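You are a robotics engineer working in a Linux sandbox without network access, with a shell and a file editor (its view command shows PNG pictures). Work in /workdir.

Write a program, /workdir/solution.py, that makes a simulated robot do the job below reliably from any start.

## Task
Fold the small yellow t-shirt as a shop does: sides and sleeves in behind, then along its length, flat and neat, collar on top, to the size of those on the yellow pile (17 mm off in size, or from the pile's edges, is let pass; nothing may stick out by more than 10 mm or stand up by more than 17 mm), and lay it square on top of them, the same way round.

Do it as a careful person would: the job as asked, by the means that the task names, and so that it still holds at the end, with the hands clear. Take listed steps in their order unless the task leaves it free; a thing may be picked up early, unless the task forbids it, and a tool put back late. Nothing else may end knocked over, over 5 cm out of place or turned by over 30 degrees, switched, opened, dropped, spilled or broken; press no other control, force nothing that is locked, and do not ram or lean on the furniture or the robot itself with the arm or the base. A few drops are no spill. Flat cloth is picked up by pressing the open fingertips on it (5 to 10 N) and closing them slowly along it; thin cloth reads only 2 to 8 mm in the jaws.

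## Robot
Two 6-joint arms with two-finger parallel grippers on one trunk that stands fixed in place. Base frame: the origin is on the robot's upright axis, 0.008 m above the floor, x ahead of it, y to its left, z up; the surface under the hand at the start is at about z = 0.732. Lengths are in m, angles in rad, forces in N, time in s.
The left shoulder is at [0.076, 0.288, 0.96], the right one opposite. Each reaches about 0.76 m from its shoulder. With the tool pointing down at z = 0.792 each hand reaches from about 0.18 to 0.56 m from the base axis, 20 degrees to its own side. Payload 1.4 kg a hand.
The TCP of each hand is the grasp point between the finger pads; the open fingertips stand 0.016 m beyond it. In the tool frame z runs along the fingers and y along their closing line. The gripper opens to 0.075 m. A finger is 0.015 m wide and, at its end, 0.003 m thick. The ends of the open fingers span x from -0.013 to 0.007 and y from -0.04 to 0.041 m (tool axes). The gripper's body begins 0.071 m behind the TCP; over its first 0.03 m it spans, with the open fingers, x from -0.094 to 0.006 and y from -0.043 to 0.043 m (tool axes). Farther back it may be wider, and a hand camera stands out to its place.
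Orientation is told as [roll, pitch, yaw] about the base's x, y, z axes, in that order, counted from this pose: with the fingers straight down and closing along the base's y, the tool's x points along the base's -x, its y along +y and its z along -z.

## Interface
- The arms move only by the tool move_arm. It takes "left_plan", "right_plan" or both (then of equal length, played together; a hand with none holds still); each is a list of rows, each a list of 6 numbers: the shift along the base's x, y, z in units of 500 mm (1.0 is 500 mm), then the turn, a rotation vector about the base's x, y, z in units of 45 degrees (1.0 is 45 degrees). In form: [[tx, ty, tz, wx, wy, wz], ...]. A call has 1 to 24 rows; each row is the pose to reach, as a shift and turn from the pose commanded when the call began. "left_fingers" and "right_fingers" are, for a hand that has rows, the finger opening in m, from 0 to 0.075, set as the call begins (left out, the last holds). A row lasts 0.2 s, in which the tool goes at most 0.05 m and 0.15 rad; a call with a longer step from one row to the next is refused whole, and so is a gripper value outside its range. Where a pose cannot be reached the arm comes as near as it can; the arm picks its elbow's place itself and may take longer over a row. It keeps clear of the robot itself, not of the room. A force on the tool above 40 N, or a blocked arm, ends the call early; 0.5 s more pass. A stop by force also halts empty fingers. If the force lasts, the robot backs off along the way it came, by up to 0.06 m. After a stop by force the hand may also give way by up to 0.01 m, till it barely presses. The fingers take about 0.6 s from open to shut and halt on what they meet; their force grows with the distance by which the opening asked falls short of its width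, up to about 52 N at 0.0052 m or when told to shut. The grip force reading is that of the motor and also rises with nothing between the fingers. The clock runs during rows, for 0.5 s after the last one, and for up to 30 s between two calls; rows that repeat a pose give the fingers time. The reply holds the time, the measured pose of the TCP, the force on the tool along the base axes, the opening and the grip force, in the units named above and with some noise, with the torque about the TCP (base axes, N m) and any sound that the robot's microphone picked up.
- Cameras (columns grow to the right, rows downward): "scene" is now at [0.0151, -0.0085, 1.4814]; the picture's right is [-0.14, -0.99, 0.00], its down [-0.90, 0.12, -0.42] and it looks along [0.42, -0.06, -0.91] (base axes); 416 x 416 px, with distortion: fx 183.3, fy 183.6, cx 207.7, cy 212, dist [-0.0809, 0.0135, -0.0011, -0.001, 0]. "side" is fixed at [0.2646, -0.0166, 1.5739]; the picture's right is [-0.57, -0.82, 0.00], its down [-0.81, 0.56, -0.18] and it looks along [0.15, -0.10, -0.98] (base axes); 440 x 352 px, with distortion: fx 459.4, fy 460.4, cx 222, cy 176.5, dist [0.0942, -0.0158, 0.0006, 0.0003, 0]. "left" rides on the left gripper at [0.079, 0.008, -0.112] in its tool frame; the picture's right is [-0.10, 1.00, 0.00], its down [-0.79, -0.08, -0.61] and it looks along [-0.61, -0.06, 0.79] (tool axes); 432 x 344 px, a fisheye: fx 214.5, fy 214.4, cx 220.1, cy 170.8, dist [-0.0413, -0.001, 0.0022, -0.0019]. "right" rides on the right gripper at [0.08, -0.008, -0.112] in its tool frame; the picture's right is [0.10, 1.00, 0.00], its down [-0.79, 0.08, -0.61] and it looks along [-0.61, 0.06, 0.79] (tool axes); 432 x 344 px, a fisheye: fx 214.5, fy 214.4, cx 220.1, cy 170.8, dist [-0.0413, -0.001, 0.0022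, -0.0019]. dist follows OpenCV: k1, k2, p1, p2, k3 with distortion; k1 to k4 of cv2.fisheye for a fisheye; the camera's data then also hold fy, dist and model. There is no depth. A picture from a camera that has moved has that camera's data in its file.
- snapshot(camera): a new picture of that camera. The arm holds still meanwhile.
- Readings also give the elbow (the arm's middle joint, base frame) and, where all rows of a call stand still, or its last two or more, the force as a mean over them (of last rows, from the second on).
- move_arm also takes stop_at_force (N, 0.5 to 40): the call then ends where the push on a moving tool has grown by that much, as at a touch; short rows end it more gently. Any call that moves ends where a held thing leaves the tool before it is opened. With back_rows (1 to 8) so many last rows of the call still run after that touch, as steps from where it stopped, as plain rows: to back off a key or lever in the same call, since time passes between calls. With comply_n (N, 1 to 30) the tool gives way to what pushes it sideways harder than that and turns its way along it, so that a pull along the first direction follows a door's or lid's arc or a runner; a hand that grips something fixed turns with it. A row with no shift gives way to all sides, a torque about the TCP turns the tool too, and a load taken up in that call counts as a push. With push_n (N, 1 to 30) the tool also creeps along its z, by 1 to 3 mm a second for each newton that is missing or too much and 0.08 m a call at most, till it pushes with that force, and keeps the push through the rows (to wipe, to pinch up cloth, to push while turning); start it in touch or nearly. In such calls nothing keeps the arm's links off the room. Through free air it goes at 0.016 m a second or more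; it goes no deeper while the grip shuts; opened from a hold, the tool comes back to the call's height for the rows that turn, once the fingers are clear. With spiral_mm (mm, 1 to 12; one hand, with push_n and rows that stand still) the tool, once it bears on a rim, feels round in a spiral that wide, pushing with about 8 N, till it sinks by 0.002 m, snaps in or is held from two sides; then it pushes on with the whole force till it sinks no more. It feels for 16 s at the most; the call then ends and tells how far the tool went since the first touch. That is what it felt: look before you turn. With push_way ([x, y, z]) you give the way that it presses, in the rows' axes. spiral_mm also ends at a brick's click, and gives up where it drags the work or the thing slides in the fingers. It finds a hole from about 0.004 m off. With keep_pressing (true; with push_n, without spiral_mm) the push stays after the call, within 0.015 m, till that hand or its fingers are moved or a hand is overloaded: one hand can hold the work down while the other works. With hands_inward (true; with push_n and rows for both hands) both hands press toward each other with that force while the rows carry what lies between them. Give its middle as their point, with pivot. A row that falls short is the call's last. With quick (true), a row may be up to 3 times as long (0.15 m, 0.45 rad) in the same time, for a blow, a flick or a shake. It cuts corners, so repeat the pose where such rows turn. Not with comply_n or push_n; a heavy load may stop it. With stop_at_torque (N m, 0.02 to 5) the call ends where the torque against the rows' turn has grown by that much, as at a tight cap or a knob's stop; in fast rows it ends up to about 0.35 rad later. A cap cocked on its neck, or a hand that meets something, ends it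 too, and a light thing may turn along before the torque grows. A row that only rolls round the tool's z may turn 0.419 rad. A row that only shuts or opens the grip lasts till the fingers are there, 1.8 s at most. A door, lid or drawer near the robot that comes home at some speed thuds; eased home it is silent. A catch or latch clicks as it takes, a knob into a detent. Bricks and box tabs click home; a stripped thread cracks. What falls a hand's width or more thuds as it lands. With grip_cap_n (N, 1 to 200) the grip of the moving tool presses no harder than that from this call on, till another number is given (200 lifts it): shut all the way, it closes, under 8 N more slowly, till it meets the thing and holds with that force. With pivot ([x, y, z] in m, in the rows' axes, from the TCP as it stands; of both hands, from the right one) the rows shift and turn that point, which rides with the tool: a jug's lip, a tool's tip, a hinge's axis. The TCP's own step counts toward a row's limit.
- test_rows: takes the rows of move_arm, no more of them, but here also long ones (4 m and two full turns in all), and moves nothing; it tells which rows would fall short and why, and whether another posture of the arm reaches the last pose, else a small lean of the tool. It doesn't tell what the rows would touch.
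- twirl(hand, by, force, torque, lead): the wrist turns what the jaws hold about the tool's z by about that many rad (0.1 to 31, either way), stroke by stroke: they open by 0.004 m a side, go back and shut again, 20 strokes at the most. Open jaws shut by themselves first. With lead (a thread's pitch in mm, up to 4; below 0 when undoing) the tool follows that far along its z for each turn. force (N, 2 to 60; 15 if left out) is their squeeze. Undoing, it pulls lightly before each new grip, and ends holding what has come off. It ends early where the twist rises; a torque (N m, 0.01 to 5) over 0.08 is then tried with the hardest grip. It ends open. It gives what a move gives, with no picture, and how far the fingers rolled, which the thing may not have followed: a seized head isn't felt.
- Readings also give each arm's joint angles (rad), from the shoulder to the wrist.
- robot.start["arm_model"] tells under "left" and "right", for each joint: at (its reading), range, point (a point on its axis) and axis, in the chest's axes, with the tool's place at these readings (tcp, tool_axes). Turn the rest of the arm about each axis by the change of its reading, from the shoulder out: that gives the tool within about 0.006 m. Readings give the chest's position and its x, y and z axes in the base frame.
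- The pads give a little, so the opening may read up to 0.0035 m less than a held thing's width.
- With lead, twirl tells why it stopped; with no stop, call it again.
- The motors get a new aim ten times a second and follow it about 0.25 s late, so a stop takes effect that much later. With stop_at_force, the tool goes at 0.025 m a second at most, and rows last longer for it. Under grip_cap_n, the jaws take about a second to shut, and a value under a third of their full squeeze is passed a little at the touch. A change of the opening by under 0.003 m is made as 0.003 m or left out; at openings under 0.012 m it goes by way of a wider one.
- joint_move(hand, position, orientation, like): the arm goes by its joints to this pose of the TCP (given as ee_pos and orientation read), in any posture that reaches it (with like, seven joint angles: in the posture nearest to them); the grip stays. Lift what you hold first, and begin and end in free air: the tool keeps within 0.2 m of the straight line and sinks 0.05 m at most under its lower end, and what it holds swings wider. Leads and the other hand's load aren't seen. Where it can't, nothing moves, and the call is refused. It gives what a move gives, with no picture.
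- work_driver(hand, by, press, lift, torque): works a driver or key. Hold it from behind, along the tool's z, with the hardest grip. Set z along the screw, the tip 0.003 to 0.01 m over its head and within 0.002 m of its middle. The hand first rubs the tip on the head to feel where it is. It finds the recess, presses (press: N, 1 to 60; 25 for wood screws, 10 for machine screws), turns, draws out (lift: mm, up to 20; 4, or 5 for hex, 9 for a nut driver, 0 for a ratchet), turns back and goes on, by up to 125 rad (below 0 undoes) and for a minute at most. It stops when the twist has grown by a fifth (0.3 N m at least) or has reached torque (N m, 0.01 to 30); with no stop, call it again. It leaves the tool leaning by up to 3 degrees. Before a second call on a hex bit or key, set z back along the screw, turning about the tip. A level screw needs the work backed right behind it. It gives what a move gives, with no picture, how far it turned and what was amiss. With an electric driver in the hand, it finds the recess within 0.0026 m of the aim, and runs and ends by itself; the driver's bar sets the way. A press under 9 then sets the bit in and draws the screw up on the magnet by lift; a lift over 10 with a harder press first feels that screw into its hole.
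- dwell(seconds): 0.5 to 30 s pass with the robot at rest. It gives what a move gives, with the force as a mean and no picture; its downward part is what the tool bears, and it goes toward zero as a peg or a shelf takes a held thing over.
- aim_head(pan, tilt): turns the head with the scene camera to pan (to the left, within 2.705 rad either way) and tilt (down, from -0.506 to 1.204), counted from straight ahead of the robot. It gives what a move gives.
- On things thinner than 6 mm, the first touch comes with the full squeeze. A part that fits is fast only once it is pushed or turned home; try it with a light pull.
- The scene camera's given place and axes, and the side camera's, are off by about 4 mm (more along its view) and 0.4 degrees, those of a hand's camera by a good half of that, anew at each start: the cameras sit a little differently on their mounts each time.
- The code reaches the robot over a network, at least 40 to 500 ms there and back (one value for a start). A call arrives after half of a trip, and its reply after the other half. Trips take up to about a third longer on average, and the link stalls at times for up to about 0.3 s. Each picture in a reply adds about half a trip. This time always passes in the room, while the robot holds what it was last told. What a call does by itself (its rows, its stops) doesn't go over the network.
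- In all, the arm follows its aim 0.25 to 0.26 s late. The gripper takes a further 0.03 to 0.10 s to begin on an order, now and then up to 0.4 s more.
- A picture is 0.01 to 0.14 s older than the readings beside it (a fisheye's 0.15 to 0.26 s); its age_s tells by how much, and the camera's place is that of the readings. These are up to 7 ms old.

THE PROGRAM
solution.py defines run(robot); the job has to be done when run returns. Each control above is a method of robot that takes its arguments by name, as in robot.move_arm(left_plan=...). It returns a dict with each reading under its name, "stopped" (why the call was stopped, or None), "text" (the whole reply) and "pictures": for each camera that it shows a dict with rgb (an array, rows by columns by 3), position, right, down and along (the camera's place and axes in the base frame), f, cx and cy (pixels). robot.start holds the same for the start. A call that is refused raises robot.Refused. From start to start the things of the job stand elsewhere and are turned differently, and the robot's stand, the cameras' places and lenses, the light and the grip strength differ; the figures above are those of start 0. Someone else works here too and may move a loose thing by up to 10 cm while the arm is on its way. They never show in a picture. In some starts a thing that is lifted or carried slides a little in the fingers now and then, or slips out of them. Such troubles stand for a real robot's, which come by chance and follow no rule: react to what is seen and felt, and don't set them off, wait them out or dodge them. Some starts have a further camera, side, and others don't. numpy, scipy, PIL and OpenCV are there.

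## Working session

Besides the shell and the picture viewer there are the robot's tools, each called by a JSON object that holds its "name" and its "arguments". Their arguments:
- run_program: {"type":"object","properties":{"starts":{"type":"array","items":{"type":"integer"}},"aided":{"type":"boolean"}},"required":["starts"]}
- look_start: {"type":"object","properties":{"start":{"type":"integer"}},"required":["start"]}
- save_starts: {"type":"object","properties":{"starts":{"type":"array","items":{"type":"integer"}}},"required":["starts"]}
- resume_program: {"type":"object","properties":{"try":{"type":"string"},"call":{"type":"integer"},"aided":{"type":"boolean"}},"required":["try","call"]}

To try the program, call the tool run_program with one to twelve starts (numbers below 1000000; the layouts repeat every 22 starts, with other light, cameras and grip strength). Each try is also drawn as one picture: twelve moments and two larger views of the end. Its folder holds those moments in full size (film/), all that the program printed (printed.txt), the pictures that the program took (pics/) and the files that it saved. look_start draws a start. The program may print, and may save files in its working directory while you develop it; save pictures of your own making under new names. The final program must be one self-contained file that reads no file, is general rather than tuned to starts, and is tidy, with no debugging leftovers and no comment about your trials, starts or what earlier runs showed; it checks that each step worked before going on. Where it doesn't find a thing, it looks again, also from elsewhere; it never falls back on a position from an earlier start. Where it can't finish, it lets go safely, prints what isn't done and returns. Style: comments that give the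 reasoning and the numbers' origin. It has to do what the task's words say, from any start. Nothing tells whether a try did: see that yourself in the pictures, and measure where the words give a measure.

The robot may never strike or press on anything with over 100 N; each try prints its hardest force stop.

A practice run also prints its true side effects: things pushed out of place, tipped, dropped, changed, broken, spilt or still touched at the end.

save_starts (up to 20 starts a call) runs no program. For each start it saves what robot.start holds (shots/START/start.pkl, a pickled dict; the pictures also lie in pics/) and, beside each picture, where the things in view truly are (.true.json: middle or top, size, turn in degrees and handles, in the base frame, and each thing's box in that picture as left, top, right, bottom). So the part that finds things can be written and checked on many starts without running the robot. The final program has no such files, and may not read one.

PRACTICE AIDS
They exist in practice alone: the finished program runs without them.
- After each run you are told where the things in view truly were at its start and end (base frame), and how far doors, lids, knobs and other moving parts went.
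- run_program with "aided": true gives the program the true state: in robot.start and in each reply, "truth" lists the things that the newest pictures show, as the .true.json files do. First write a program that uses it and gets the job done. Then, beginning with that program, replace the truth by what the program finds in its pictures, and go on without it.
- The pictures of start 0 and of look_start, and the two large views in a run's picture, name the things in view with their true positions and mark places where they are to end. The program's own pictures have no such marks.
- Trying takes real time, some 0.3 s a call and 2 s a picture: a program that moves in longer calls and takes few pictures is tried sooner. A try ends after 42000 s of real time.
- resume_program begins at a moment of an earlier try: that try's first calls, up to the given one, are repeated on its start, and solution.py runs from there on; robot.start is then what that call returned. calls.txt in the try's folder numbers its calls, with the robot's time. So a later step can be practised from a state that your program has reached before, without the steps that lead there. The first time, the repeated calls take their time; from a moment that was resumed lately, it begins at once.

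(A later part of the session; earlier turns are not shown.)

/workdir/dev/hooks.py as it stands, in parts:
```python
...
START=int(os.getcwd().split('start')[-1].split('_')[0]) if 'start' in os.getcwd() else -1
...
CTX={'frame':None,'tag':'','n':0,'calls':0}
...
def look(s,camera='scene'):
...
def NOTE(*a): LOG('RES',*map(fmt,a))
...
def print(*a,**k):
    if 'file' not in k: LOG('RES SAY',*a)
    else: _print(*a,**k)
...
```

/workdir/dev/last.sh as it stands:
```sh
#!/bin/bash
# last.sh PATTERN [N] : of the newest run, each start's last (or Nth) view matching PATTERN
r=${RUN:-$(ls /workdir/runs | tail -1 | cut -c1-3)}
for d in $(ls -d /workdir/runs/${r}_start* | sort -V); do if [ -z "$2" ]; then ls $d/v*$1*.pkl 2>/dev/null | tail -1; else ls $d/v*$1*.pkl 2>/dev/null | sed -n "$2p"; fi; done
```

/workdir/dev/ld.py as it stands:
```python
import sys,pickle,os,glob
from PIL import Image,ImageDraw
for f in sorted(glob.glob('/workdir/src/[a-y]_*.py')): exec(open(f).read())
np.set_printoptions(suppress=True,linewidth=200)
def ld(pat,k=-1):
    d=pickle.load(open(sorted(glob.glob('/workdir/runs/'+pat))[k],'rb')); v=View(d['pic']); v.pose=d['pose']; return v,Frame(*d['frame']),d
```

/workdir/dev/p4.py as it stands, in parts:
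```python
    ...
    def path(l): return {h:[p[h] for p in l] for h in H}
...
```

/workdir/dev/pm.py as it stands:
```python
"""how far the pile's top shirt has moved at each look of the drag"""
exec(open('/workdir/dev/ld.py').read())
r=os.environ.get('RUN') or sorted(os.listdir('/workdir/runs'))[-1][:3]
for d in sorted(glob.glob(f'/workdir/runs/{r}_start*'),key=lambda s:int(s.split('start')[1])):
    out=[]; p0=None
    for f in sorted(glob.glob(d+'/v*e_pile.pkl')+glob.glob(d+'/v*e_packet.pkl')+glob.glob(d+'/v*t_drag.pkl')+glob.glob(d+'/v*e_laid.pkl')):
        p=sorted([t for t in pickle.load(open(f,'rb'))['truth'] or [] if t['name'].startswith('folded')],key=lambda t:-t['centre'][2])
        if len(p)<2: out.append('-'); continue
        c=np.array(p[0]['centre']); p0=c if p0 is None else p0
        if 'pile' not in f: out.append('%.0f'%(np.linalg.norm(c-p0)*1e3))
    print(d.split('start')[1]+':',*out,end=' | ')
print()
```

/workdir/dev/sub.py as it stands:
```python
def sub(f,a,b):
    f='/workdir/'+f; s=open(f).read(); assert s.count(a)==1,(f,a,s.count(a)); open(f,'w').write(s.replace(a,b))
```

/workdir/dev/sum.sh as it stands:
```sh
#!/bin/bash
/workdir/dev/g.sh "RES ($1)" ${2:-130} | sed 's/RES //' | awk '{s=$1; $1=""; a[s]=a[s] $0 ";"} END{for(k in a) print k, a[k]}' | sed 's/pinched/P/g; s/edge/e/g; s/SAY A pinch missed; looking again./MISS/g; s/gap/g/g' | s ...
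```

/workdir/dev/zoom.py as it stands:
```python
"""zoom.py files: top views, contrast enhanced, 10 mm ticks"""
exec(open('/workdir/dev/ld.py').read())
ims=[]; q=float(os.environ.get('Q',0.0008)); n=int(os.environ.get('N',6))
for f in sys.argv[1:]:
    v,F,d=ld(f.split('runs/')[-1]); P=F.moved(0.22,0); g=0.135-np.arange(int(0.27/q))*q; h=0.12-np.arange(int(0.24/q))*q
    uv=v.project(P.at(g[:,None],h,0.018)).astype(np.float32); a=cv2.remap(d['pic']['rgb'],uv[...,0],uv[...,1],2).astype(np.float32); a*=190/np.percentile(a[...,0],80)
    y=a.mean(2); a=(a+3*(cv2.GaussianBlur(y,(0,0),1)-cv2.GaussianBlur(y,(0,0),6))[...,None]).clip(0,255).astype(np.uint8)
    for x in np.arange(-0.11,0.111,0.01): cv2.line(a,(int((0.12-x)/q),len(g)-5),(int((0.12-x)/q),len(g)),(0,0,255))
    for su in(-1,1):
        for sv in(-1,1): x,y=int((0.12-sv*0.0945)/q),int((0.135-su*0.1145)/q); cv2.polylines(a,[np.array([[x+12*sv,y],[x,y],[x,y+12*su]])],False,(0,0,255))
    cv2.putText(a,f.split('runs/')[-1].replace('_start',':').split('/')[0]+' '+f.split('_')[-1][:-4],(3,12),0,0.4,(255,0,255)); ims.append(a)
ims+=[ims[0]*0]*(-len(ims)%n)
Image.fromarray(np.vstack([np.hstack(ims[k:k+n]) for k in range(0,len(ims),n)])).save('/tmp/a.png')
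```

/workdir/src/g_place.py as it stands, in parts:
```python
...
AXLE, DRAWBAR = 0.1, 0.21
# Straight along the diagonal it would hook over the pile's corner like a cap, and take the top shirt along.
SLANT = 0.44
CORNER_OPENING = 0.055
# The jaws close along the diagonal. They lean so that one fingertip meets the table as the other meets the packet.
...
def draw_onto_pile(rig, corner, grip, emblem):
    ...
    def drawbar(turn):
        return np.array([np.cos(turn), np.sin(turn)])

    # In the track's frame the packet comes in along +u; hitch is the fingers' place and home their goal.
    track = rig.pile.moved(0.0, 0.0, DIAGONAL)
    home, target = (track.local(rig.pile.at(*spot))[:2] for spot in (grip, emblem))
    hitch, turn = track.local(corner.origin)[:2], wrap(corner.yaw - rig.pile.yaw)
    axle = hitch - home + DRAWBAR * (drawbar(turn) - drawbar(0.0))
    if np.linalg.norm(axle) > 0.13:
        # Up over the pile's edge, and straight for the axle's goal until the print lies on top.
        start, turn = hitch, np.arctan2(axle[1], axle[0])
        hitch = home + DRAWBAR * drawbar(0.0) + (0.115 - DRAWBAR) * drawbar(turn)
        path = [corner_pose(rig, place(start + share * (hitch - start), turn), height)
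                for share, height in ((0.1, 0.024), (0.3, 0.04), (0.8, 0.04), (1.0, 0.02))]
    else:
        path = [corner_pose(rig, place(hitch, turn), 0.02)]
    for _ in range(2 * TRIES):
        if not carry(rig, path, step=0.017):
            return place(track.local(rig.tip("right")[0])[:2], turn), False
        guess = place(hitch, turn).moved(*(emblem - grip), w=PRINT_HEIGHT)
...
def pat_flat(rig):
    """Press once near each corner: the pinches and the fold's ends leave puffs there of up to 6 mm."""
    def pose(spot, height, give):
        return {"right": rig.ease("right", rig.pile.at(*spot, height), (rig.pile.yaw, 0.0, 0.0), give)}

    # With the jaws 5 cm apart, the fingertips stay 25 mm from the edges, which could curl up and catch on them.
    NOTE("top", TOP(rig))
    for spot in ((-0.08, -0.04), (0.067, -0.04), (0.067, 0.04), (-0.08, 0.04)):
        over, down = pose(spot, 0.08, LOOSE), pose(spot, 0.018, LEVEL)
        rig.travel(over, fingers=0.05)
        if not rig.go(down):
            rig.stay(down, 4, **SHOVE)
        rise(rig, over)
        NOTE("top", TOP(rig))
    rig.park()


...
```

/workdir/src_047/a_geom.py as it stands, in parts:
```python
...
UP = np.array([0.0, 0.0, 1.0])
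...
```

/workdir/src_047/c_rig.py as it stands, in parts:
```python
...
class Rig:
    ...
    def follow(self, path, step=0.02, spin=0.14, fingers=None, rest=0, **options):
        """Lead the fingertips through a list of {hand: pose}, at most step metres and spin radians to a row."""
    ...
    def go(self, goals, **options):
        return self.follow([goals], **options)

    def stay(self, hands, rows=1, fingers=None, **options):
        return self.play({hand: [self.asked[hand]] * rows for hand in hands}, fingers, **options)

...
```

{"name": "run_program", "arguments": {"starts": [27,23,24,25,29,31,32,33,36,37,22,34], "aided": true}}

```text
start 27: the program ran to its end; ended at 277 s after 185 calls; force stops 0; side effects: none; picture: runs/050_start27/film.png
truly, at the start (base frame, m): small yellow t-shirt middle [0.449, -0.039, 0.75], its own corners (two of the hem, then the upper outer ends) [[0.208, -0.193, 0.749], [0.226, 0.139, 0.75], [0.576, 0.207, 0.75], [0.55, -0.297, 0.75]], the middle of its top edge [0.651, -0.05, 0.749], 100% lying open; folded yellow t-shirt middle [0.436, -0.504, 0.779], turned -74.0 degrees; folded yellow t-shirt middle [0.446, -0.493, 0.758], turned -77.0 degrees
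truly, at the end (base frame, m): small yellow t-shirt middle [0.427, -0.503, 0.801], its own corners (two of the hem, then the upper outer ends) [[0.502, -0.461, 0.796], [0.513, -0.516, 0.794], [0.447, -0.458, 0.798], [0.486, -0.53, 0.809]], the middle of its top edge [0.534, -0.473, 0.791], 28% lying open; folded yellow t-shirt middle [0.436, -0.504, 0.779], turned -74.0 degrees; folded yellow t-shirt middle [0.446, -0.493, 0.758], turned -77.0 degrees

start 23: the program ran to its end; ended at 433 s after 219 calls; force stops 0; side effects: none; picture: runs/050_start23/film.png
truly, at the start (base frame, m): small yellow t-shirt middle [0.501, 0.154, 0.737], its own corners (two of the hem, then the upper outer ends) [[0.296, -0.044, 0.736], [0.248, 0.285, 0.737], [0.578, 0.42, 0.737], [0.651, -0.079, 0.737]], the middle of its top edge [0.702, 0.183, 0.736], 100% lying open; folded yellow t-shirt middle [0.5, -0.231, 0.766], turned -101.0 degrees; folded yellow t-shirt middle [0.508, -0.226, 0.745], turned -104.0 degrees
truly, at the end (base frame, m): small yellow t-shirt middle [0.489, -0.231, 0.788], its own corners (two of the hem, then the upper outer ends) [[0.578, -0.229, 0.784], [0.556, -0.272, 0.782], [0.491, -0.223, 0.781], [0.524, -0.273, 0.788]], the middle of its top edge [0.605, -0.254, 0.778], 28% lying open

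start 24: the program ran to its end; ended at 316 s after 203 calls; force stops 0; side effects: none; picture: runs/050_start24/film.png
truly, at the start (base frame, m): small yellow t-shirt middle [0.496, 0.045, 0.743], its own corners (two of the hem, then the upper outer ends) [[0.252, -0.105, 0.743], [0.276, 0.227, 0.743], [0.628, 0.288, 0.744], [0.592, -0.215, 0.744]], the middle of its top edge [0.698, 0.03, 0.743], 100% lying open; folded yellow t-shirt middle [0.414, -0.427, 0.772], turned -99.0 degrees; folded yellow t-shirt middle [0.424, -0.427, 0.751], turned -101.0 degrees
truly, at the end (base frame, m): small yellow t-shirt middle [0.406, -0.432, 0.795], its own corners (two of the hem, then the upper outer ends) [[0.483, -0.427, 0.79], [0.463, -0.489, 0.788], [0.416, -0.425, 0.787], [0.449, -0.47, 0.794]], the middle of its top edge [0.527, -0.452, 0.779], 29% lying open; folded yellow t-shirt middle [0.41, -0.432, 0.772], turned -100.0 degrees; folded yellow t-shirt middle [0.424, -0.427, 0.751], turned -101.0 degrees

start 25: the program ran to its end; ended at 323 s after 206 calls; force stops 0; side effects: none; picture: runs/050_start25/film.png
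truly, at the start (base frame, m): small yellow t-shirt middle [0.476, 0.031, 0.741], its own corners (two of the hem, then the upper outer ends) [[0.241, -0.131, 0.74], [0.247, 0.202, 0.741], [0.595, 0.281, 0.741], [0.586, -0.223, 0.741]], the middle of its top edge [0.678, 0.028, 0.74], 100% lying open; folded yellow t-shirt middle [0.375, -0.425, 0.77], turned -81.0 degrees; folded yellow t-shirt middle [0.386, -0.413, 0.748], turned -83.0 degrees
truly, at the end (base frame, m): small yellow t-shirt middle [0.369, -0.429, 0.793], its own corners (two of the hem, then the upper outer ends) [[0.444, -0.396, 0.786], [0.455, -0.438, 0.787], [0.381, -0.387, 0.789], [0.43, -0.466, 0.796]], the middle of its top edge [0.482, -0.406, 0.782], 27% lying open; folded yellow t-shirt middle [0.375, -0.425, 0.77], turned -81.0 degrees; folded yellow t-shirt middle [0.386, -0.413, 0.748], turned -83.0 degrees

start 29: the program ran to its end; ended at 337 s after 197 calls; force stops 0; side effects: none; picture: runs/050_start29/film.png
truly, at the start (base frame, m): small yellow t-shirt middle [0.46, 0.137, 0.738], its own corners (two of the hem, then the upper outer ends) [[0.234, -0.038, 0.738], [0.221, 0.295, 0.738], [0.564, 0.394, 0.739], [0.584, -0.11, 0.739]], the middle of its top edge [0.662, 0.145, 0.738], 100% lying open; folded yellow t-shirt middle [0.431, -0.325, 0.767], turned -55.0 degrees; folded yellow t-shirt middle [0.437, -0.315, 0.746], turned -57.0 degrees
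truly, at the end (base frame, m): small yellow t-shirt middle [0.424, -0.331, 0.79], its own corners (two of the hem, then the upper outer ends) [[0.468, -0.257, 0.784], [0.503, -0.311, 0.783], [0.426, -0.306, 0.783], [0.481, -0.331, 0.79]], the middle of its top edge [0.516, -0.264, 0.779], 28% lying open

start 31: the program ran to its end; ended at 258 s after 176 calls; force stops 0; side effects: none; picture: runs/050_start31/film.png
truly, at the start (base frame, m): small yellow t-shirt middle [0.408, 0.053, 0.744], its own corners (two of the hem, then the upper outer ends) [[0.171, -0.105, 0.743], [0.183, 0.227, 0.743], [0.532, 0.301, 0.744], [0.513, -0.204, 0.744]], the middle of its top edge [0.611, 0.045, 0.743], 100% lying open; folded yellow t-shirt middle [0.388, -0.402, 0.772], turned -98.0 degrees; folded yellow t-shirt middle [0.398, -0.404, 0.751], turned -101.0 degrees
truly, at the end (base frame, m): small yellow t-shirt middle [0.38, -0.401, 0.795], its own corners (two of the hem, then the upper outer ends) [[0.463, -0.396, 0.79], [0.447, -0.447, 0.788], [0.386, -0.399, 0.788], [0.428, -0.437, 0.805]], the middle of its top edge [0.492, -0.42, 0.784], 29% lying open; folded yellow t-shirt middle [0.388, -0.402, 0.772], turned -98.0 degrees; folded yellow t-shirt middle [0.398, -0.404, 0.751], turned -101.0 degrees

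start 32: the program ran to its end; ended at 324 s after 207 calls; force stops 0; side effects: none; picture: runs/050_start32/film.png
truly, at the start (base frame, m): small yellow t-shirt middle [0.538, 0.174, 0.74], its own corners (two of the hem, then the upper outer ends) [[0.399, -0.075, 0.74], [0.258, 0.227, 0.74], [0.535, 0.451, 0.741], [0.749, -0.007, 0.741]], the middle of its top edge [0.722, 0.259, 0.74], 100% lying open; folded yellow t-shirt middle [0.432, -0.294, 0.769], turned -81.0 degrees; folded yellow t-shirt middle [0.441, -0.29, 0.748], turned -83.0 degrees
truly, at the end (base frame, m): small yellow t-shirt middle [0.425, -0.297, 0.791], its own corners (two of the hem, then the upper outer ends) [[0.504, -0.279, 0.787], [0.504, -0.321, 0.785], [0.446, -0.252, 0.789], [0.493, -0.313, 0.793]], the middle of its top edge [0.544, -0.291, 0.781], 29% lying open

start 33: the program ran to its end; ended at 263 s after 189 calls; force stops 0; side effects: none; picture: runs/050_start33/film.png
truly, at the start (base frame, m): small yellow t-shirt middle [0.441, -0.026, 0.735], its own corners (two of the hem, then the upper outer ends) [[0.208, -0.191, 0.735], [0.211, 0.142, 0.735], [0.558, 0.225, 0.736], [0.554, -0.279, 0.736]], the middle of its top edge [0.644, -0.028, 0.734], 100% lying open; folded yellow t-shirt middle [0.302, -0.443, 0.764], turned -85.0 degrees; folded yellow t-shirt middle [0.314, -0.433, 0.743], turned -88.0 degrees
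truly, at the end (base frame, m): small yellow t-shirt middle [0.294, -0.45, 0.787], its own corners (two of the hem, then the upper outer ends) [[0.376, -0.437, 0.782], [0.358, -0.497, 0.779], [0.292, -0.447, 0.779], [0.347, -0.489, 0.798]], the middle of its top edge [0.41, -0.435, 0.776], 28% lying open; folded yellow t-shirt middle [0.302, -0.444, 0.764], turned -86.0 degrees; folded yellow t-shirt middle [0.314, -0.433, 0.743], turned -88.0 degrees

start 36: the program ran to its end; ended at 366 s after 208 calls; force stops 0; side effects: none; picture: runs/050_start36/film.png
truly, at the start (base frame, m): small yellow t-shirt middle [0.523, -0.033, 0.739], its own corners (two of the hem, then the upper outer ends) [[0.318, -0.232, 0.739], [0.269, 0.098, 0.739], [0.599, 0.233, 0.74], [0.673, -0.266, 0.74]], the middle of its top edge [0.723, -0.003, 0.739], 100% lying open; folded yellow t-shirt middle [0.543, -0.463, 0.768], turned -81.0 degrees; folded yellow t-shirt middle [0.554, -0.451, 0.747], turned -84.0 degrees
truly, at the end (base frame, m): small yellow t-shirt middle [0.531, -0.461, 0.79], its own corners (two of the hem, then the upper outer ends) [[0.607, -0.422, 0.786], [0.609, -0.484, 0.784], [0.552, -0.41, 0.787], [0.583, -0.485, 0.795]], the middle of its top edge [0.646, -0.443, 0.78], 28% lying open

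start 37: the program ran to its end; ended at 349 s after 207 calls; force stops 0; side effects: none; picture: runs/050_start37/film.png
truly, at the start (base frame, m): small yellow t-shirt middle [0.507, -0.111, 0.739], its own corners (two of the hem, then the upper outer ends) [[0.248, -0.232, 0.738], [0.31, 0.096, 0.739], [0.667, 0.115, 0.739], [0.572, -0.381, 0.739]], the middle of its top edge [0.706, -0.149, 0.738], 100% lying open; folded yellow t-shirt middle [0.356, -0.585, 0.768], turned -126.0 degrees; folded yellow t-shirt middle [0.365, -0.582, 0.746], turned -129.0 degrees
truly, at the end (base frame, m): small yellow t-shirt middle [0.35, -0.583, 0.79], its own corners (two of the hem, then the upper outer ends) [[0.42, -0.615, 0.783], [0.377, -0.657, 0.782], [0.348, -0.59, 0.786], [0.377, -0.646, 0.8]], the middle of its top edge [0.441, -0.649, 0.78], 28% lying open; folded yellow t-shirt middle [0.355, -0.585, 0.768], turned -127.0 degrees; folded yellow t-shirt middle [0.365, -0.582, 0.746], turned -129.0 degrees

start 22: the program ran to its end; ended at 289 s after 194 calls; force stops 0; side effects: none; picture: runs/050_start22/film.png
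truly, at the start (base frame, m): small yellow t-shirt middle [0.489, -0.038, 0.735], its own corners (two of the hem, then the upper outer ends) [[0.285, -0.237, 0.734], [0.235, 0.092, 0.734], [0.564, 0.229, 0.735], [0.641, -0.27, 0.735]], the middle of its top edge [0.689, -0.007, 0.734], 100% lying open; folded yellow t-shirt middle [0.349, -0.512, 0.763], turned -117.0 degrees; folded yellow t-shirt middle [0.358, -0.51, 0.742], turned -119.0 degrees
truly, at the end (base frame, m): small yellow t-shirt middle [0.343, -0.51, 0.786], its own corners (two of the hem, then the upper outer ends) [[0.43, -0.532, 0.78], [0.389, -0.597, 0.78], [0.398, -0.476, 0.787], [0.366, -0.568, 0.792]], the middle of its top edge [0.442, -0.56, 0.776], 27% lying open; folded yellow t-shirt middle [0.349, -0.512, 0.763], turned -117.0 degrees; folded yellow t-shirt middle [0.358, -0.51, 0.742], turned -119.0 degrees

start 34: the program ran to its end; ended at 316 s after 196 calls; force stops 0; side effects: none; picture: runs/050_start34/film.png
truly, at the start (base frame, m): small yellow t-shirt middle [0.52, -0.101, 0.738], its own corners (two of the hem, then the upper outer ends) [[0.285, -0.263, 0.737], [0.292, 0.07, 0.738], [0.64, 0.149, 0.739], [0.629, -0.355, 0.738]], the middle of its top edge [0.723, -0.105, 0.737], 100% lying open; folded yellow t-shirt middle [0.384, -0.537, 0.767], turned -82.0 degrees; folded yellow t-shirt middle [0.394, -0.53, 0.746], turned -85.0 degrees
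truly, at the end (base frame, m): small yellow t-shirt middle [0.376, -0.537, 0.79], its own corners (two of the hem, then the upper outer ends) [[0.454, -0.502, 0.784], [0.454, -0.571, 0.782], [0.374, -0.53, 0.783], [0.431, -0.575, 0.795]], the middle of its top edge [0.488, -0.521, 0.779], 27% lying open; folded yellow t-shirt middle [0.384, -0.537, 0.767], turned -82.0 degrees; folded yellow t-shirt middle [0.394, -0.53, 0.746], turned -85.0 degrees
```

```bash
cd /workdir; dev/sum.sh 'FAIL|SAY|at |top' 200 | cut -c1-400; python3 dev/pm.py | cut -c1-600; python3 dev/land.py;  dev/sum.sh 'fold|packet|strip' 200 | cut -c1-300; python3 dev/zoom.py $(dev/last.sh t_laid)
```

```text
22  at [104 31] 18.1; at [79 12] 16.5; at [49 3] 9.8; at [21 0] 3.3; at [11 -2] -0.6; at [0 0] 0.4; top 33; top 33; top 33; top 33; top 32; SAY The shirt measures 180 x 215 mm, those of the pile 181 x 218 mm; its es are within 6 mm of theirs.; SAY Done.;
23  at [84 83] 33; at [59 68] 47; at [42 46] 46; at [25 21] 44; at [16 5] 24.4; at [-7 6] 1.2; top 36; top 36; top 36; top 36; top 29.2; SAY The shirt measures 179 x 223 mm, those of the pile 181 x 218 mm; its es are within 6 mm of theirs.; SAY Done.;
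24  at [100 35] 18.6; at [75 21] 21.5; at [50 6] 18.0; at [20 -4] 6.6; at [-2 -7] -0.5; top 36; top 35; top 35; top 35; top 35; SAY The shirt measures 185 x 226 mm, those of the pile 181 x 218 mm; its es are within 10 mm of theirs.; SAY Done.;
25  at [105 34] 19.7; at [82 14] 17.7; at [54 0] 10.0; at [24 -2] 0.0; at [12 -2] -2.9; at [0 2] 1.2; top 33; top 33; top 32; top 32; top 32; SAY The shirt measures 184 x 218 mm, those of the pile 181 x 218 mm; its es are within 5 mm of theirs.; SAY Done.;
27  at [101 39] 21.3; at [78 16] 21.0; at [51 5] 13.2; at [21 4] 7.3; at [12 5] 6.1; at [-1 8] 0.6; top 38; top 38; top 38; top 38; top 37; SAY The shirt measures 181 x 215 mm, those of the pile 181 x 218 mm; its es are within 3 mm of theirs.; SAY Done.;
29  at [109 28] 18.2; at [85 8] 13.4; at [55 -3] 4.4; at [24 1] -3.7; at [12 5] 2.0; at [1 2] -0.8; top 42; top 42; top 42; top 42; top 40; SAY The shirt measures 185 x 216 mm, those of the pile 181 x 218 mm; its es are within 4 mm of theirs.; SAY Done.;
31  at [103 25] 17.0; at [82 0] 11.2; at [51 -7] -1.4; at [22 -1] -8.7; at [13 2] -1.3; at [0 0] -0.6; top 36; top 36; top 36; top 36; top 36; SAY The shirt measures 192 x 218 mm, those of the pile 181 x 218 mm; its es are within 9 mm of theirs.; SAY Done.;
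32  at [105 14] 13.2; at [79 -5] 5.0; at [48 -3] -4.6; at [19 0] -3.5; at [1 -1] -0.2; top 34; top 34; top 34; top 34; top 32; SAY The shirt measures 187 x 224 mm, those of the pile 181 x 218 mm; its es are within 11 mm of theirs.; SAY Done.;
33  at [105 35] 19.4; at [84 15] 18.2; at [56 2] 10.4; at [26 -5] 1.5; at [11 -8] -7.9; at [1 -1] 1.5; at [0 -3] -0.5; top 34; top 34; top 34; top 34; top 32; SAY The shirt measures 183 x 221 mm, those of the pile 181 x 218 mm; its es are within 7 mm of theirs.; SAY Done.;
34  at [108 22] 16.3; at [82 1] 9.2; at [53 -8] -1.4; at [23 -1] -9.9; at [12 4] -0.7; at [2 4] -0.0; top 38; top 38; top 38; top 38; top 36; SAY The shirt measures 179 x 218 mm, those of the pile 181 x 218 mm; its es are within 1 mm of theirs.; SAY Done.;
36  at [102 48] 22.7; at [82 22] 25.0; at [58 3] 15.4; at [26 4] 4.8; at [12 8] 6.4; at [-2 9] 0.5; top 33; top 33; top 32; top 32; top 32; SAY The shirt measures 181 x 221 mm, those of the pile 181 x 218 mm; its es are within 7 mm of theirs.; SAY Done.;
37  at [105 31] 18.3; at [80 10] 15.7; at [50 0] 7.1; at [22 -3] -0.6; at [11 -2] -3.3; at [0 2] 0.9; top 35; top 35; top 35; top 35; top 34; SAY The shirt measures 184 x 219 mm, those of the pile 181 x 218 mm; its es are within 9 mm of theirs.; SAY Done.;
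22: 0 0 0 0 0 0 0 0 0 | 23: - - 0 0 0 0 0 0 0 - | 24: 0 0 6 6 6 6 6 6 | 25: 0 0 0 0 0 0 0 0 0 | 27: 0 0 0 0 0 0 0 0 0 | 29: - - 0 0 0 0 0 0 0 - | 31: 0 0 0 0 0 0 0 0 0 | 32: - - 0 0 3 4 4 4 - | 33: 0 0 1 1 1 1 1 1 1 1 | 34: 0 0 0 0 0 0 0 0 0 | 36: - - 0 0 0 0 0 0 0 - | 37: 0 0 1 1 1 1 1 1 1 | 
  22 fold u -105 -107 (-0.7°) L  80  92 R  -84  -94 neck 105  -1 hem  81  74 top 32 gap 8.0 pile [0 0] 0
  23 fold u -109 -111 (-0.9°) L  83  86 R  -82  -90 neck 107  -3 hem  76  63 top 29 gap 6.5 pile [0 0] 0
  24 fold u -104 -104 (-0.1°) L  88  91 R  -83  -86 neck 119   1 hem  71  62 top 32 gap 6.8 pile [-3 -6] -1
  25 fold u -109 -108 ( 0.3°) L  79  88 R  -82  -82 neck 109   2 hem  73  77 top 32 gap 7.6 pile [0 0] 0
  27 fold u -108 -108 (-0.1°) L  91  96 R  -77  -91 neck 103   3 hem  75  71 top 35 gap 5.9 pile [0 0] 0
  29 fold u -109 -110 (-0.3°) L  85  93 R  -80  -86 neck 105   1 hem  69  67 top 36 gap 6.8 pile [0 0] 0
  31 fold u -107 -108 (-0.3°) L  93  99 R  -81  -93 neck 105  -3 hem  73  65 top 33 gap 6.6 pile [0 0] 0
  32 fold u -107 -112 (-1.8°) L  85  98 R  -74  -98 neck 111 -15 hem  73  67 top 31 gap 6.5 pile [0 0] 0
  33 fold u -107 -108 (-0.4°) L  77  89 R  -84  -54 neck 108   1 hem  74  52 top 32 gap 6.4 pile [ 0 -1] -1
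  34 fold u -108 -112 (-1.2°) L  85  92 R  -76  -90 neck 105   1 hem  74  65 top 34 gap 6.0 pile [0 0] 0
  36 fold u -119 -109 ( 3.3°) L  87  98 R  -82  -75 neck 105   4 hem  70  62 top 31 gap 6.3 pile [0 0] 0
  37 fold u -105 -110 (-1.7°) L  83  95 R  -77  -93 neck 107   1 hem  70  61 top 33 gap 6.5 pile [-1 -1] -1
22  strip [168 176] [88 85 84 88 91] [83 85 86 88 87]; strip [167 176] [87 83 85 88 88] [84 83 85 88 88]; fold 20 8.0 [-30 -13]; packet 219 [170 196] [-1 3] -1.7 em [-9 4]; packet 215 [170 189] [3 -1] 0.9 em [-12 -1];
23  strip [170 172] [86 85 85 86 86] [85 85 86 86 87]; strip [163 174] [95 95 75 87 88] [81 81 87 86 85]; strip [173 172] [92 88 78 87 86] [88 88 86 85 87]; fold 26 2.9 [-22 -16]; packet 224 [174 191] [-1 2] -0.9 em [1 2]; packet 223 [174 184] [1 -3] -0.9 em [-5 -1];
24  strip [169 175] [87 85 85 88 90] [86 84 86 87 87]; strip [173 175] [89 85 86 89 88] [85 89 87 87 87]; fold 26 3.5 [-14 -7]; packet 233 [175 193] [10 3] -1.4 em [-1 1]; packet 226 [179 190] [3 -6] -1.2 em [-1 -4];
25  strip [163 175] [84 82 83 87 89] [82 83 85 87 87]; strip [164 176] [82 83 84 87 89] [82 83 84 87 88]; fold 26 0.5 [-20 -15]; packet 221 [171 189] [1 6] -1.2 em [-4 3]; packet 218 [177 190] [3 -4] -0.1 em [-6 0];
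27  strip [164 177] [84 83 83 88 90] [82 84 85 87 88]; strip [162 181] [85 84 84 88 91] [83 83 86 88 91]; fold 26 1.2 [-17 -9]; packet 219 [177 193] [0 6] -2.6 em [-7 -1]; packet 215 [175 188] [-1 0] 0.5 em [-10 -4];
29  strip [164 178] [84 84 82 88 91] [82 84 85 88 89]; strip [162 178] [79 82 85 88 88] [83 83 83 88 90]; fold 26 5.9 [-14 -10]; packet 222 [175 188] [2 4] -0.6 em [-3 -1]; packet 216 [176 193] [-1 -2] 0.0 em [-4 -3];
31  strip [163 181] [83 84 85 88 93] [80 84 86 88 91]; fold 26 6.2 [-19 -8]; packet 220 [184 197] [1 1] -0.7 em [-3 0]; packet 218 [187 198] [1 -2] 0.4 em [-7 -3];
32  strip [162 173] [85 82 82 87 87] [80 84 85 85 86]; strip [156 175] [103 91 61 86 86] [61 74 84 87 88]; strip [149 176] [60 78 79 86 85] [68 76 83 85 89]; fold 26 7.6 [-19 -19]; packet 233 [169 199] [5 4] 0.6 em [-5 -2]; packet 224 [171 203] [3 -5] -1.6 em [-8 -4];
33  strip [159 176] [80 82 85 85 88] [81 81 83 87 89]; fold 25 4.0 [-20 1]; packet 229 [168 194] [1 4] -2.6 em [-4 4]; packet 221 [177 190] [0 -4] -1.2 em [-4 -1];
34  strip [167 173] [85 84 84 86 88] [85 84 84 86 87]; strip [166 173] [82 83 86 86 84] [88 84 82 86 91]; fold 26 1.2 [-21 -9]; packet 225 [168 184] [3 5] -1.1 em [-6 3]; packet 218 [170 188] [1 0] 0.1 em [-7 0];
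36  strip [168 176] [85 86 85 88 90] [84 86 87 87 87]; strip [171 176] [88 86 86 88 88] [87 86 87 87 89]; fold 26 2.5 [-18 -9]; packet 223 [174 186] [3 6] -0.6 em [-2 -1]; packet 221 [173 188] [-2 1] 2.4 em [-6 -4];
37  strip [162 177] [87 83 81 89 95] [80 84 85 85 89]; strip [156 182] [84 80 84 88 91] [82 82 84 87 93]; fold 26 5.0 [-22 -9]; packet 225 [174 200] [-1 4] 0.4 em [-2 1]; packet 219 [171 198] [3 -5] -1.3 em [-7 0];
```

View /tmp/a.png

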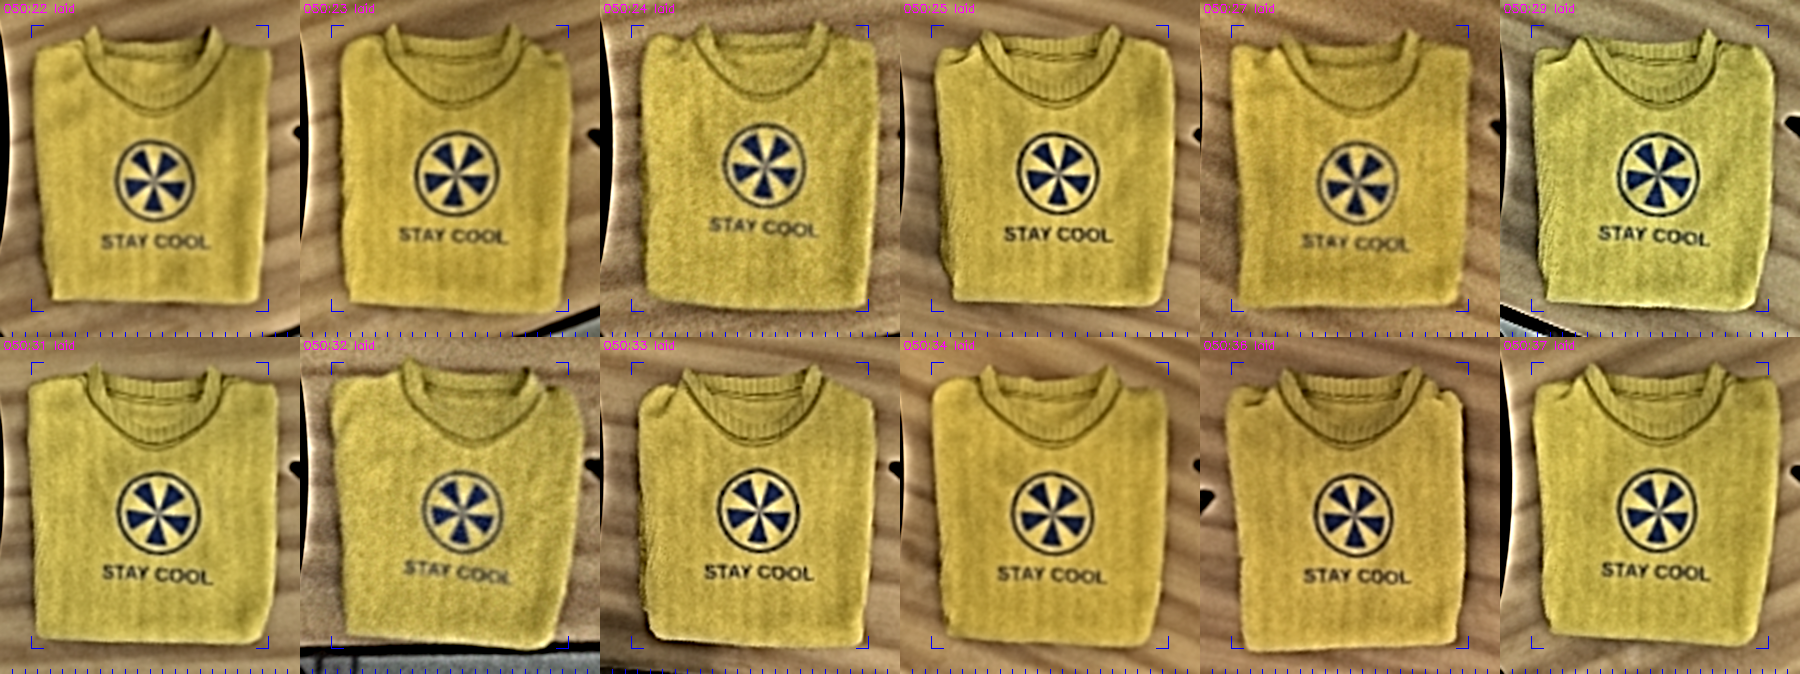

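```bash
cd /workdir && cp -r src src_050 && python3 - <<'EOF'
exec(open('dev/sub.py').read())
g='src/g_place.py'
sub(g,"SLANT = 0.44","SLANT = 0.4\nSIDESLIP = 0.01         # climbing the pile, it slips toward that corner by about so much")
sub(g,'''        start, turn = hitch, np.arctan2(axle[1], axle[0])
        hitch = home + DRAWBAR * drawbar(0.0) + (0.115 - DRAWBAR) * drawbar(turn)''','''        start, turn = hitch, np.arctan2(axle[1] - SIDESLIP, axle[0])
        hitch = home + [DRAWBAR, SIDESLIP] + (0.115 - DRAWBAR) * drawbar(turn)''')
sub(g,"((-0.08, -0.04), (0.067, -0.04), (0.067, 0.04), (-0.08, 0.04))","((-0.083, -0.04), (-0.083, 0.04), (0.067, 0.04), (0.067, -0.04))")
EOF
cat > dev/inj.py <<'EOF'
# start: (tag, nth carry under that tag, share of the path, hands)
INJ={27:('side',0,0.3,None),24:('side',0,0.55,None),25:('side',0,0.75,None),29:('side2',0,0.35,None),31:('side2',0,0.6,None),
     33:('len',0,0.6,['left']),22:('len',1,0.3,['right']),34:('len',1,0.7,['left']),5:('len',1,0.5,['left']),
     9:('drag',0,0.5,None),11:('drag',0,0.75,None),3:('drag',2,0.5,None)}
_carry=carry; SEEN={}
def carry(rig,path,**o):
    t=CTX['tag']; n=SEEN[t]=SEEN.get(t,-1)+1; j=INJ.get(START)
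    if j and j[:2]==(t,n):
        k=max(1,int(round(len(path)*j[2]))); rig.follow(path[:k],**o); hands=j[3] or list(path[0])
        NOTE('INJECT',t,n,k,len(path)); rig.stay(hands,2,fingers=0.025)
        up={h:(path[k-1][h][0]+0.02*UP,path[k-1][h][1]) for h in hands}; rig.go(up); rig.stay(hands,2,fingers=0.0); rig.look()
        if not CONTINUE:
            print('Carrying the cloth failed: injected'); return False
        return _carry(rig,path[k:],**o)
    return _carry(rig,path,**o)
CONTINUE=False
EOF
dev/mk.sh dev/inj.py
```

```text
(no output)
```

{"name": "run_program", "arguments": {"starts": [27,24,25,29,31,33,22,34,5,9,11,3], "aided": true}}

```text
start 27: the program ran to its end; ended at 306 s after 190 calls; force stops 0; side effects: none; picture: runs/051_start27/film.png
truly, at the start (base frame, m): small yellow t-shirt middle [0.449, -0.039, 0.75], its own corners (two of the hem, then the upper outer ends) [[0.208, -0.193, 0.749], [0.226, 0.139, 0.75], [0.576, 0.207, 0.75], [0.55, -0.297, 0.75]], the middle of its top edge [0.651, -0.05, 0.749], 100% lying open; folded yellow t-shirt middle [0.436, -0.504, 0.779], turned -74.0 degrees; folded yellow t-shirt middle [0.446, -0.493, 0.758], turned -77.0 degrees
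truly, at the end (base frame, m): small yellow t-shirt middle [0.43, -0.524, 0.794], its own corners (two of the hem, then the upper outer ends) [[0.454, -0.388, 0.774], [0.517, -0.564, 0.796], [0.446, -0.511, 0.794], [0.373, -0.403, 0.762]], the middle of its top edge [0.551, -0.478, 0.779], 37% lying open; folded yellow t-shirt middle [0.431, -0.507, 0.779], turned -75.0 degrees; folded yellow t-shirt middle [0.446, -0.493, 0.758], turned -77.0 degrees

start 24: the program ran to its end; ended at 199 s after 112 calls; force stops 0; side effects: none; picture: runs/051_start24/film.png
truly, at the start (base frame, m): small yellow t-shirt middle [0.496, 0.045, 0.743], its own corners (two of the hem, then the upper outer ends) [[0.252, -0.105, 0.743], [0.276, 0.227, 0.743], [0.628, 0.288, 0.744], [0.592, -0.215, 0.744]], the middle of its top edge [0.698, 0.03, 0.743], 100% lying open; folded yellow t-shirt middle [0.414, -0.427, 0.772], turned -99.0 degrees; folded yellow t-shirt middle [0.424, -0.427, 0.751], turned -101.0 degrees
truly, at the end (base frame, m): small yellow t-shirt middle [0.6, -0.188, 0.752], its own corners (two of the hem, then the upper outer ends) [[0.658, -0.046, 0.743], [0.674, -0.243, 0.747], [0.612, -0.178, 0.746], [0.576, -0.138, 0.747]], the middle of its top edge [0.726, -0.156, 0.743], 36% lying open; folded yellow t-shirt middle [0.414, -0.427, 0.772], turned -99.0 degrees; folded yellow t-shirt middle [0.424, -0.427, 0.751], turned -101.0 degrees

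start 25: the program ran to its end; ended at 252 s after 157 calls; force stops 0; side effects: none; picture: runs/051_start25/film.png
truly, at the start (base frame, m): small yellow t-shirt middle [0.476, 0.031, 0.741], its own corners (two of the hem, then the upper outer ends) [[0.241, -0.131, 0.74], [0.247, 0.202, 0.741], [0.595, 0.281, 0.741], [0.586, -0.223, 0.741]], the middle of its top edge [0.678, 0.028, 0.74], 100% lying open; folded yellow t-shirt middle [0.375, -0.425, 0.77], turned -81.0 degrees; folded yellow t-shirt middle [0.386, -0.413, 0.748], turned -83.0 degrees
truly, at the end (base frame, m): small yellow t-shirt middle [0.369, -0.427, 0.791], its own corners (two of the hem, then the upper outer ends) [[0.444, -0.392, 0.789], [0.449, -0.44, 0.787], [0.395, -0.381, 0.789], [0.426, -0.429, 0.789]], the middle of its top edge [0.489, -0.406, 0.78], 29% lying open; folded yellow t-shirt middle [0.375, -0.425, 0.77], turned -81.0 degrees; folded yellow t-shirt middle [0.386, -0.413, 0.748], turned -83.0 degrees

start 29: the program ran to its end; ended at 363 s after 205 calls; force stops 0; side effects: none; picture: runs/051_start29/film.png
truly, at the start (base frame, m): small yellow t-shirt middle [0.46, 0.137, 0.738], its own corners (two of the hem, then the upper outer ends) [[0.234, -0.038, 0.738], [0.221, 0.295, 0.738], [0.564, 0.394, 0.739], [0.584, -0.11, 0.739]], the middle of its top edge [0.662, 0.145, 0.738], 100% lying open; folded yellow t-shirt middle [0.431, -0.325, 0.767], turned -55.0 degrees; folded yellow t-shirt middle [0.437, -0.315, 0.746], turned -57.0 degrees
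truly, at the end (base frame, m): small yellow t-shirt middle [0.437, -0.339, 0.786], its own corners (two of the hem, then the upper outer ends) [[0.481, -0.254, 0.784], [0.543, -0.36, 0.785], [0.413, -0.304, 0.785], [0.508, -0.349, 0.787]], the middle of its top edge [0.546, -0.278, 0.775], 31% lying open

start 31: the program ran to its end; ended at 245 s after 163 calls; force stops 0; side effects: none; picture: runs/051_start31/film.png
truly, at the start (base frame, m): small yellow t-shirt middle [0.408, 0.053, 0.744], its own corners (two of the hem, then the upper outer ends) [[0.171, -0.105, 0.743], [0.183, 0.227, 0.743], [0.532, 0.301, 0.744], [0.513, -0.204, 0.744]], the middle of its top edge [0.611, 0.045, 0.743], 100% lying open; folded yellow t-shirt middle [0.388, -0.402, 0.772], turned -98.0 degrees; folded yellow t-shirt middle [0.398, -0.404, 0.751], turned -101.0 degrees
truly, at the end (base frame, m): small yellow t-shirt middle [0.362, -0.388, 0.79], its own corners (two of the hem, then the upper outer ends) [[0.444, -0.32, 0.787], [0.429, -0.513, 0.762], [0.36, -0.494, 0.788], [0.377, -0.38, 0.788]], the middle of its top edge [0.483, -0.41, 0.784], 34% lying open; folded yellow t-shirt middle [0.388, -0.407, 0.772], turned -91.0 degrees; folded yellow t-shirt middle [0.398, -0.404, 0.751], turned -101.0 degrees

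start 33: the program ran to its end; ended at 267 s after 178 calls; force stops 0; side effects: none; picture: runs/051_start33/film.png
truly, at the start (base frame, m): small yellow t-shirt middle [0.441, -0.026, 0.735], its own corners (two of the hem, then the upper outer ends) [[0.208, -0.191, 0.735], [0.211, 0.142, 0.735], [0.558, 0.225, 0.736], [0.554, -0.279, 0.736]], the middle of its top edge [0.644, -0.028, 0.734], 100% lying open; folded yellow t-shirt middle [0.302, -0.443, 0.764], turned -85.0 degrees; folded yellow t-shirt middle [0.314, -0.433, 0.743], turned -88.0 degrees
truly, at the end (base frame, m): small yellow t-shirt middle [0.296, -0.447, 0.787], its own corners (two of the hem, then the upper outer ends) [[0.384, -0.397, 0.78], [0.373, -0.493, 0.779], [0.31, -0.423, 0.781], [0.33, -0.479, 0.79]], the middle of its top edge [0.406, -0.446, 0.776], 28% lying open; folded yellow t-shirt middle [0.301, -0.443, 0.764], turned -86.0 degrees; folded yellow t-shirt middle [0.314, -0.433, 0.743], turned -88.0 degrees

start 22: the program ran to its end; ended at 319 s after 193 calls; force stops 0; side effects: none; picture: runs/051_start22/film.png
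truly, at the start (base frame, m): small yellow t-shirt middle [0.489, -0.038, 0.735], its own corners (two of the hem, then the upper outer ends) [[0.285, -0.237, 0.734], [0.235, 0.092, 0.734], [0.564, 0.229, 0.735], [0.641, -0.27, 0.735]], the middle of its top edge [0.689, -0.007, 0.734], 100% lying open; folded yellow t-shirt middle [0.349, -0.512, 0.763], turned -117.0 degrees; folded yellow t-shirt middle [0.358, -0.51, 0.742], turned -119.0 degrees
truly, at the end (base frame, m): small yellow t-shirt middle [0.341, -0.514, 0.785], its own corners (two of the hem, then the upper outer ends) [[0.424, -0.536, 0.782], [0.374, -0.593, 0.779], [0.399, -0.498, 0.783], [0.371, -0.565, 0.787]], the middle of its top edge [0.451, -0.561, 0.775], 30% lying open; folded yellow t-shirt middle [0.349, -0.512, 0.763], turned -117.0 degrees; folded yellow t-shirt middle [0.358, -0.51, 0.742], turned -119.0 degrees

start 34: the program ran to its end; ended at 168 s after 91 calls; force stops 0; side effects: none; picture: runs/051_start34/film.png
truly, at the start (base frame, m): small yellow t-shirt middle [0.52, -0.101, 0.738], its own corners (two of the hem, then the upper outer ends) [[0.285, -0.263, 0.737], [0.292, 0.07, 0.738], [0.64, 0.149, 0.739], [0.629, -0.355, 0.738]], the middle of its top edge [0.723, -0.105, 0.737], 100% lying open; folded yellow t-shirt middle [0.384, -0.537, 0.767], turned -82.0 degrees; folded yellow t-shirt middle [0.394, -0.53, 0.746], turned -85.0 degrees
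truly, at the end (base frame, m): small yellow t-shirt middle [0.479, -0.059, 0.746], its own corners (two of the hem, then the upper outer ends) [[0.283, -0.067, 0.743], [0.286, -0.008, 0.754], [0.385, -0.083, 0.76], [0.552, -0.062, 0.759]], the middle of its top edge [0.624, -0.12, 0.759], 40% lying open; folded yellow t-shirt middle [0.384, -0.537, 0.767], turned -82.0 degrees; folded yellow t-shirt middle [0.394, -0.53, 0.746], turned -85.0 degrees

start 5: the program ran to its end; ended at 175 s after 90 calls; force stops 0; side effects: none; picture: runs/051_start5/film.png
truly, at the start (base frame, m): small yellow t-shirt middle [0.449, -0.039, 0.747], its own corners (two of the hem, then the upper outer ends) [[0.208, -0.193, 0.746], [0.226, 0.139, 0.746], [0.576, 0.207, 0.747], [0.55, -0.297, 0.747]], the middle of its top edge [0.651, -0.05, 0.746], 100% lying open; folded yellow t-shirt middle [0.436, -0.504, 0.775], turned -74.0 degrees; folded yellow t-shirt middle [0.446, -0.493, 0.754], turned -77.0 degrees
truly, at the end (base frame, m): small yellow t-shirt middle [0.443, -0.025, 0.757], its own corners (two of the hem, then the upper outer ends) [[0.245, -0.041, 0.752], [0.25, 0.034, 0.751], [0.405, -0.034, 0.769], [0.498, -0.018, 0.783]], the middle of its top edge [0.572, -0.004, 0.746], 39% lying open; folded yellow t-shirt middle [0.436, -0.504, 0.775], turned -74.0 degrees; folded yellow t-shirt middle [0.446, -0.493, 0.754], turned -77.0 degrees

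start 9: the program ran to its end; ended at 317 s after 177 calls; force stops 0; side effects: none; picture: runs/051_start9/film.png
truly, at the start (base frame, m): small yellow t-shirt middle [0.408, 0.053, 0.738], its own corners (two of the hem, then the upper outer ends) [[0.171, -0.105, 0.737], [0.183, 0.227, 0.737], [0.532, 0.301, 0.738], [0.513, -0.203, 0.738]], the middle of its top edge [0.611, 0.045, 0.737], 100% lying open; folded yellow t-shirt middle [0.388, -0.402, 0.766], turned -98.0 degrees; folded yellow t-shirt middle [0.398, -0.404, 0.745], turned -101.0 degrees
truly, at the end (base frame, m): small yellow t-shirt middle [0.382, -0.398, 0.788], its own corners (two of the hem, then the upper outer ends) [[0.471, -0.385, 0.782], [0.467, -0.451, 0.787], [0.373, -0.399, 0.781], [0.42, -0.438, 0.796]], the middle of its top edge [0.493, -0.41, 0.78], 28% lying open; folded yellow t-shirt middle [0.388, -0.402, 0.766], turned -98.0 degrees; folded yellow t-shirt middle [0.398, -0.404, 0.745], turned -101.0 degrees

start 11: the program ran to its end; ended at 243 s after 162 calls; force stops 0; side effects: none; picture: runs/051_start11/film.png
truly, at the start (base frame, m): small yellow t-shirt middle [0.441, -0.026, 0.735], its own corners (two of the hem, then the upper outer ends) [[0.208, -0.191, 0.735], [0.211, 0.142, 0.735], [0.558, 0.225, 0.736], [0.554, -0.279, 0.736]], the middle of its top edge [0.644, -0.028, 0.735], 100% lying open; folded yellow t-shirt middle [0.302, -0.443, 0.764], turned -85.0 degrees; folded yellow t-shirt middle [0.314, -0.433, 0.743], turned -88.0 degrees
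truly, at the end (base frame, m): small yellow t-shirt middle [0.296, -0.438, 0.787], its own corners (two of the hem, then the upper outer ends) [[0.377, -0.4, 0.78], [0.378, -0.454, 0.78], [0.319, -0.399, 0.787], [0.35, -0.466, 0.796]], the middle of its top edge [0.406, -0.425, 0.776], 28% lying open; folded yellow t-shirt middle [0.298, -0.448, 0.764], turned -89.0 degrees; folded yellow t-shirt middle [0.314, -0.434, 0.743], turned -88.0 degrees

start 3: the program ran to its end; ended at 315 s after 173 calls; force stops 0; side effects: none; picture: runs/051_start3/film.png
truly, at the start (base frame, m): small yellow t-shirt middle [0.476, 0.031, 0.744], its own corners (two of the hem, then the upper outer ends) [[0.241, -0.131, 0.743], [0.247, 0.202, 0.743], [0.595, 0.281, 0.744], [0.586, -0.223, 0.744]], the middle of its top edge [0.678, 0.028, 0.743], 100% lying open; folded yellow t-shirt middle [0.375, -0.425, 0.772], turned -81.0 degrees; folded yellow t-shirt middle [0.386, -0.413, 0.751], turned -83.0 degrees
truly, at the end (base frame, m): small yellow t-shirt middle [0.372, -0.422, 0.795], its own corners (two of the hem, then the upper outer ends) [[0.45, -0.401, 0.791], [0.451, -0.437, 0.787], [0.393, -0.381, 0.792], [0.431, -0.459, 0.802]], the middle of its top edge [0.483, -0.408, 0.785], 27% lying open; folded yellow t-shirt middle [0.375, -0.425, 0.772], turned -81.0 degrees; folded yellow t-shirt middle [0.386, -0.413, 0.751], turned -83.0 degrees
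```

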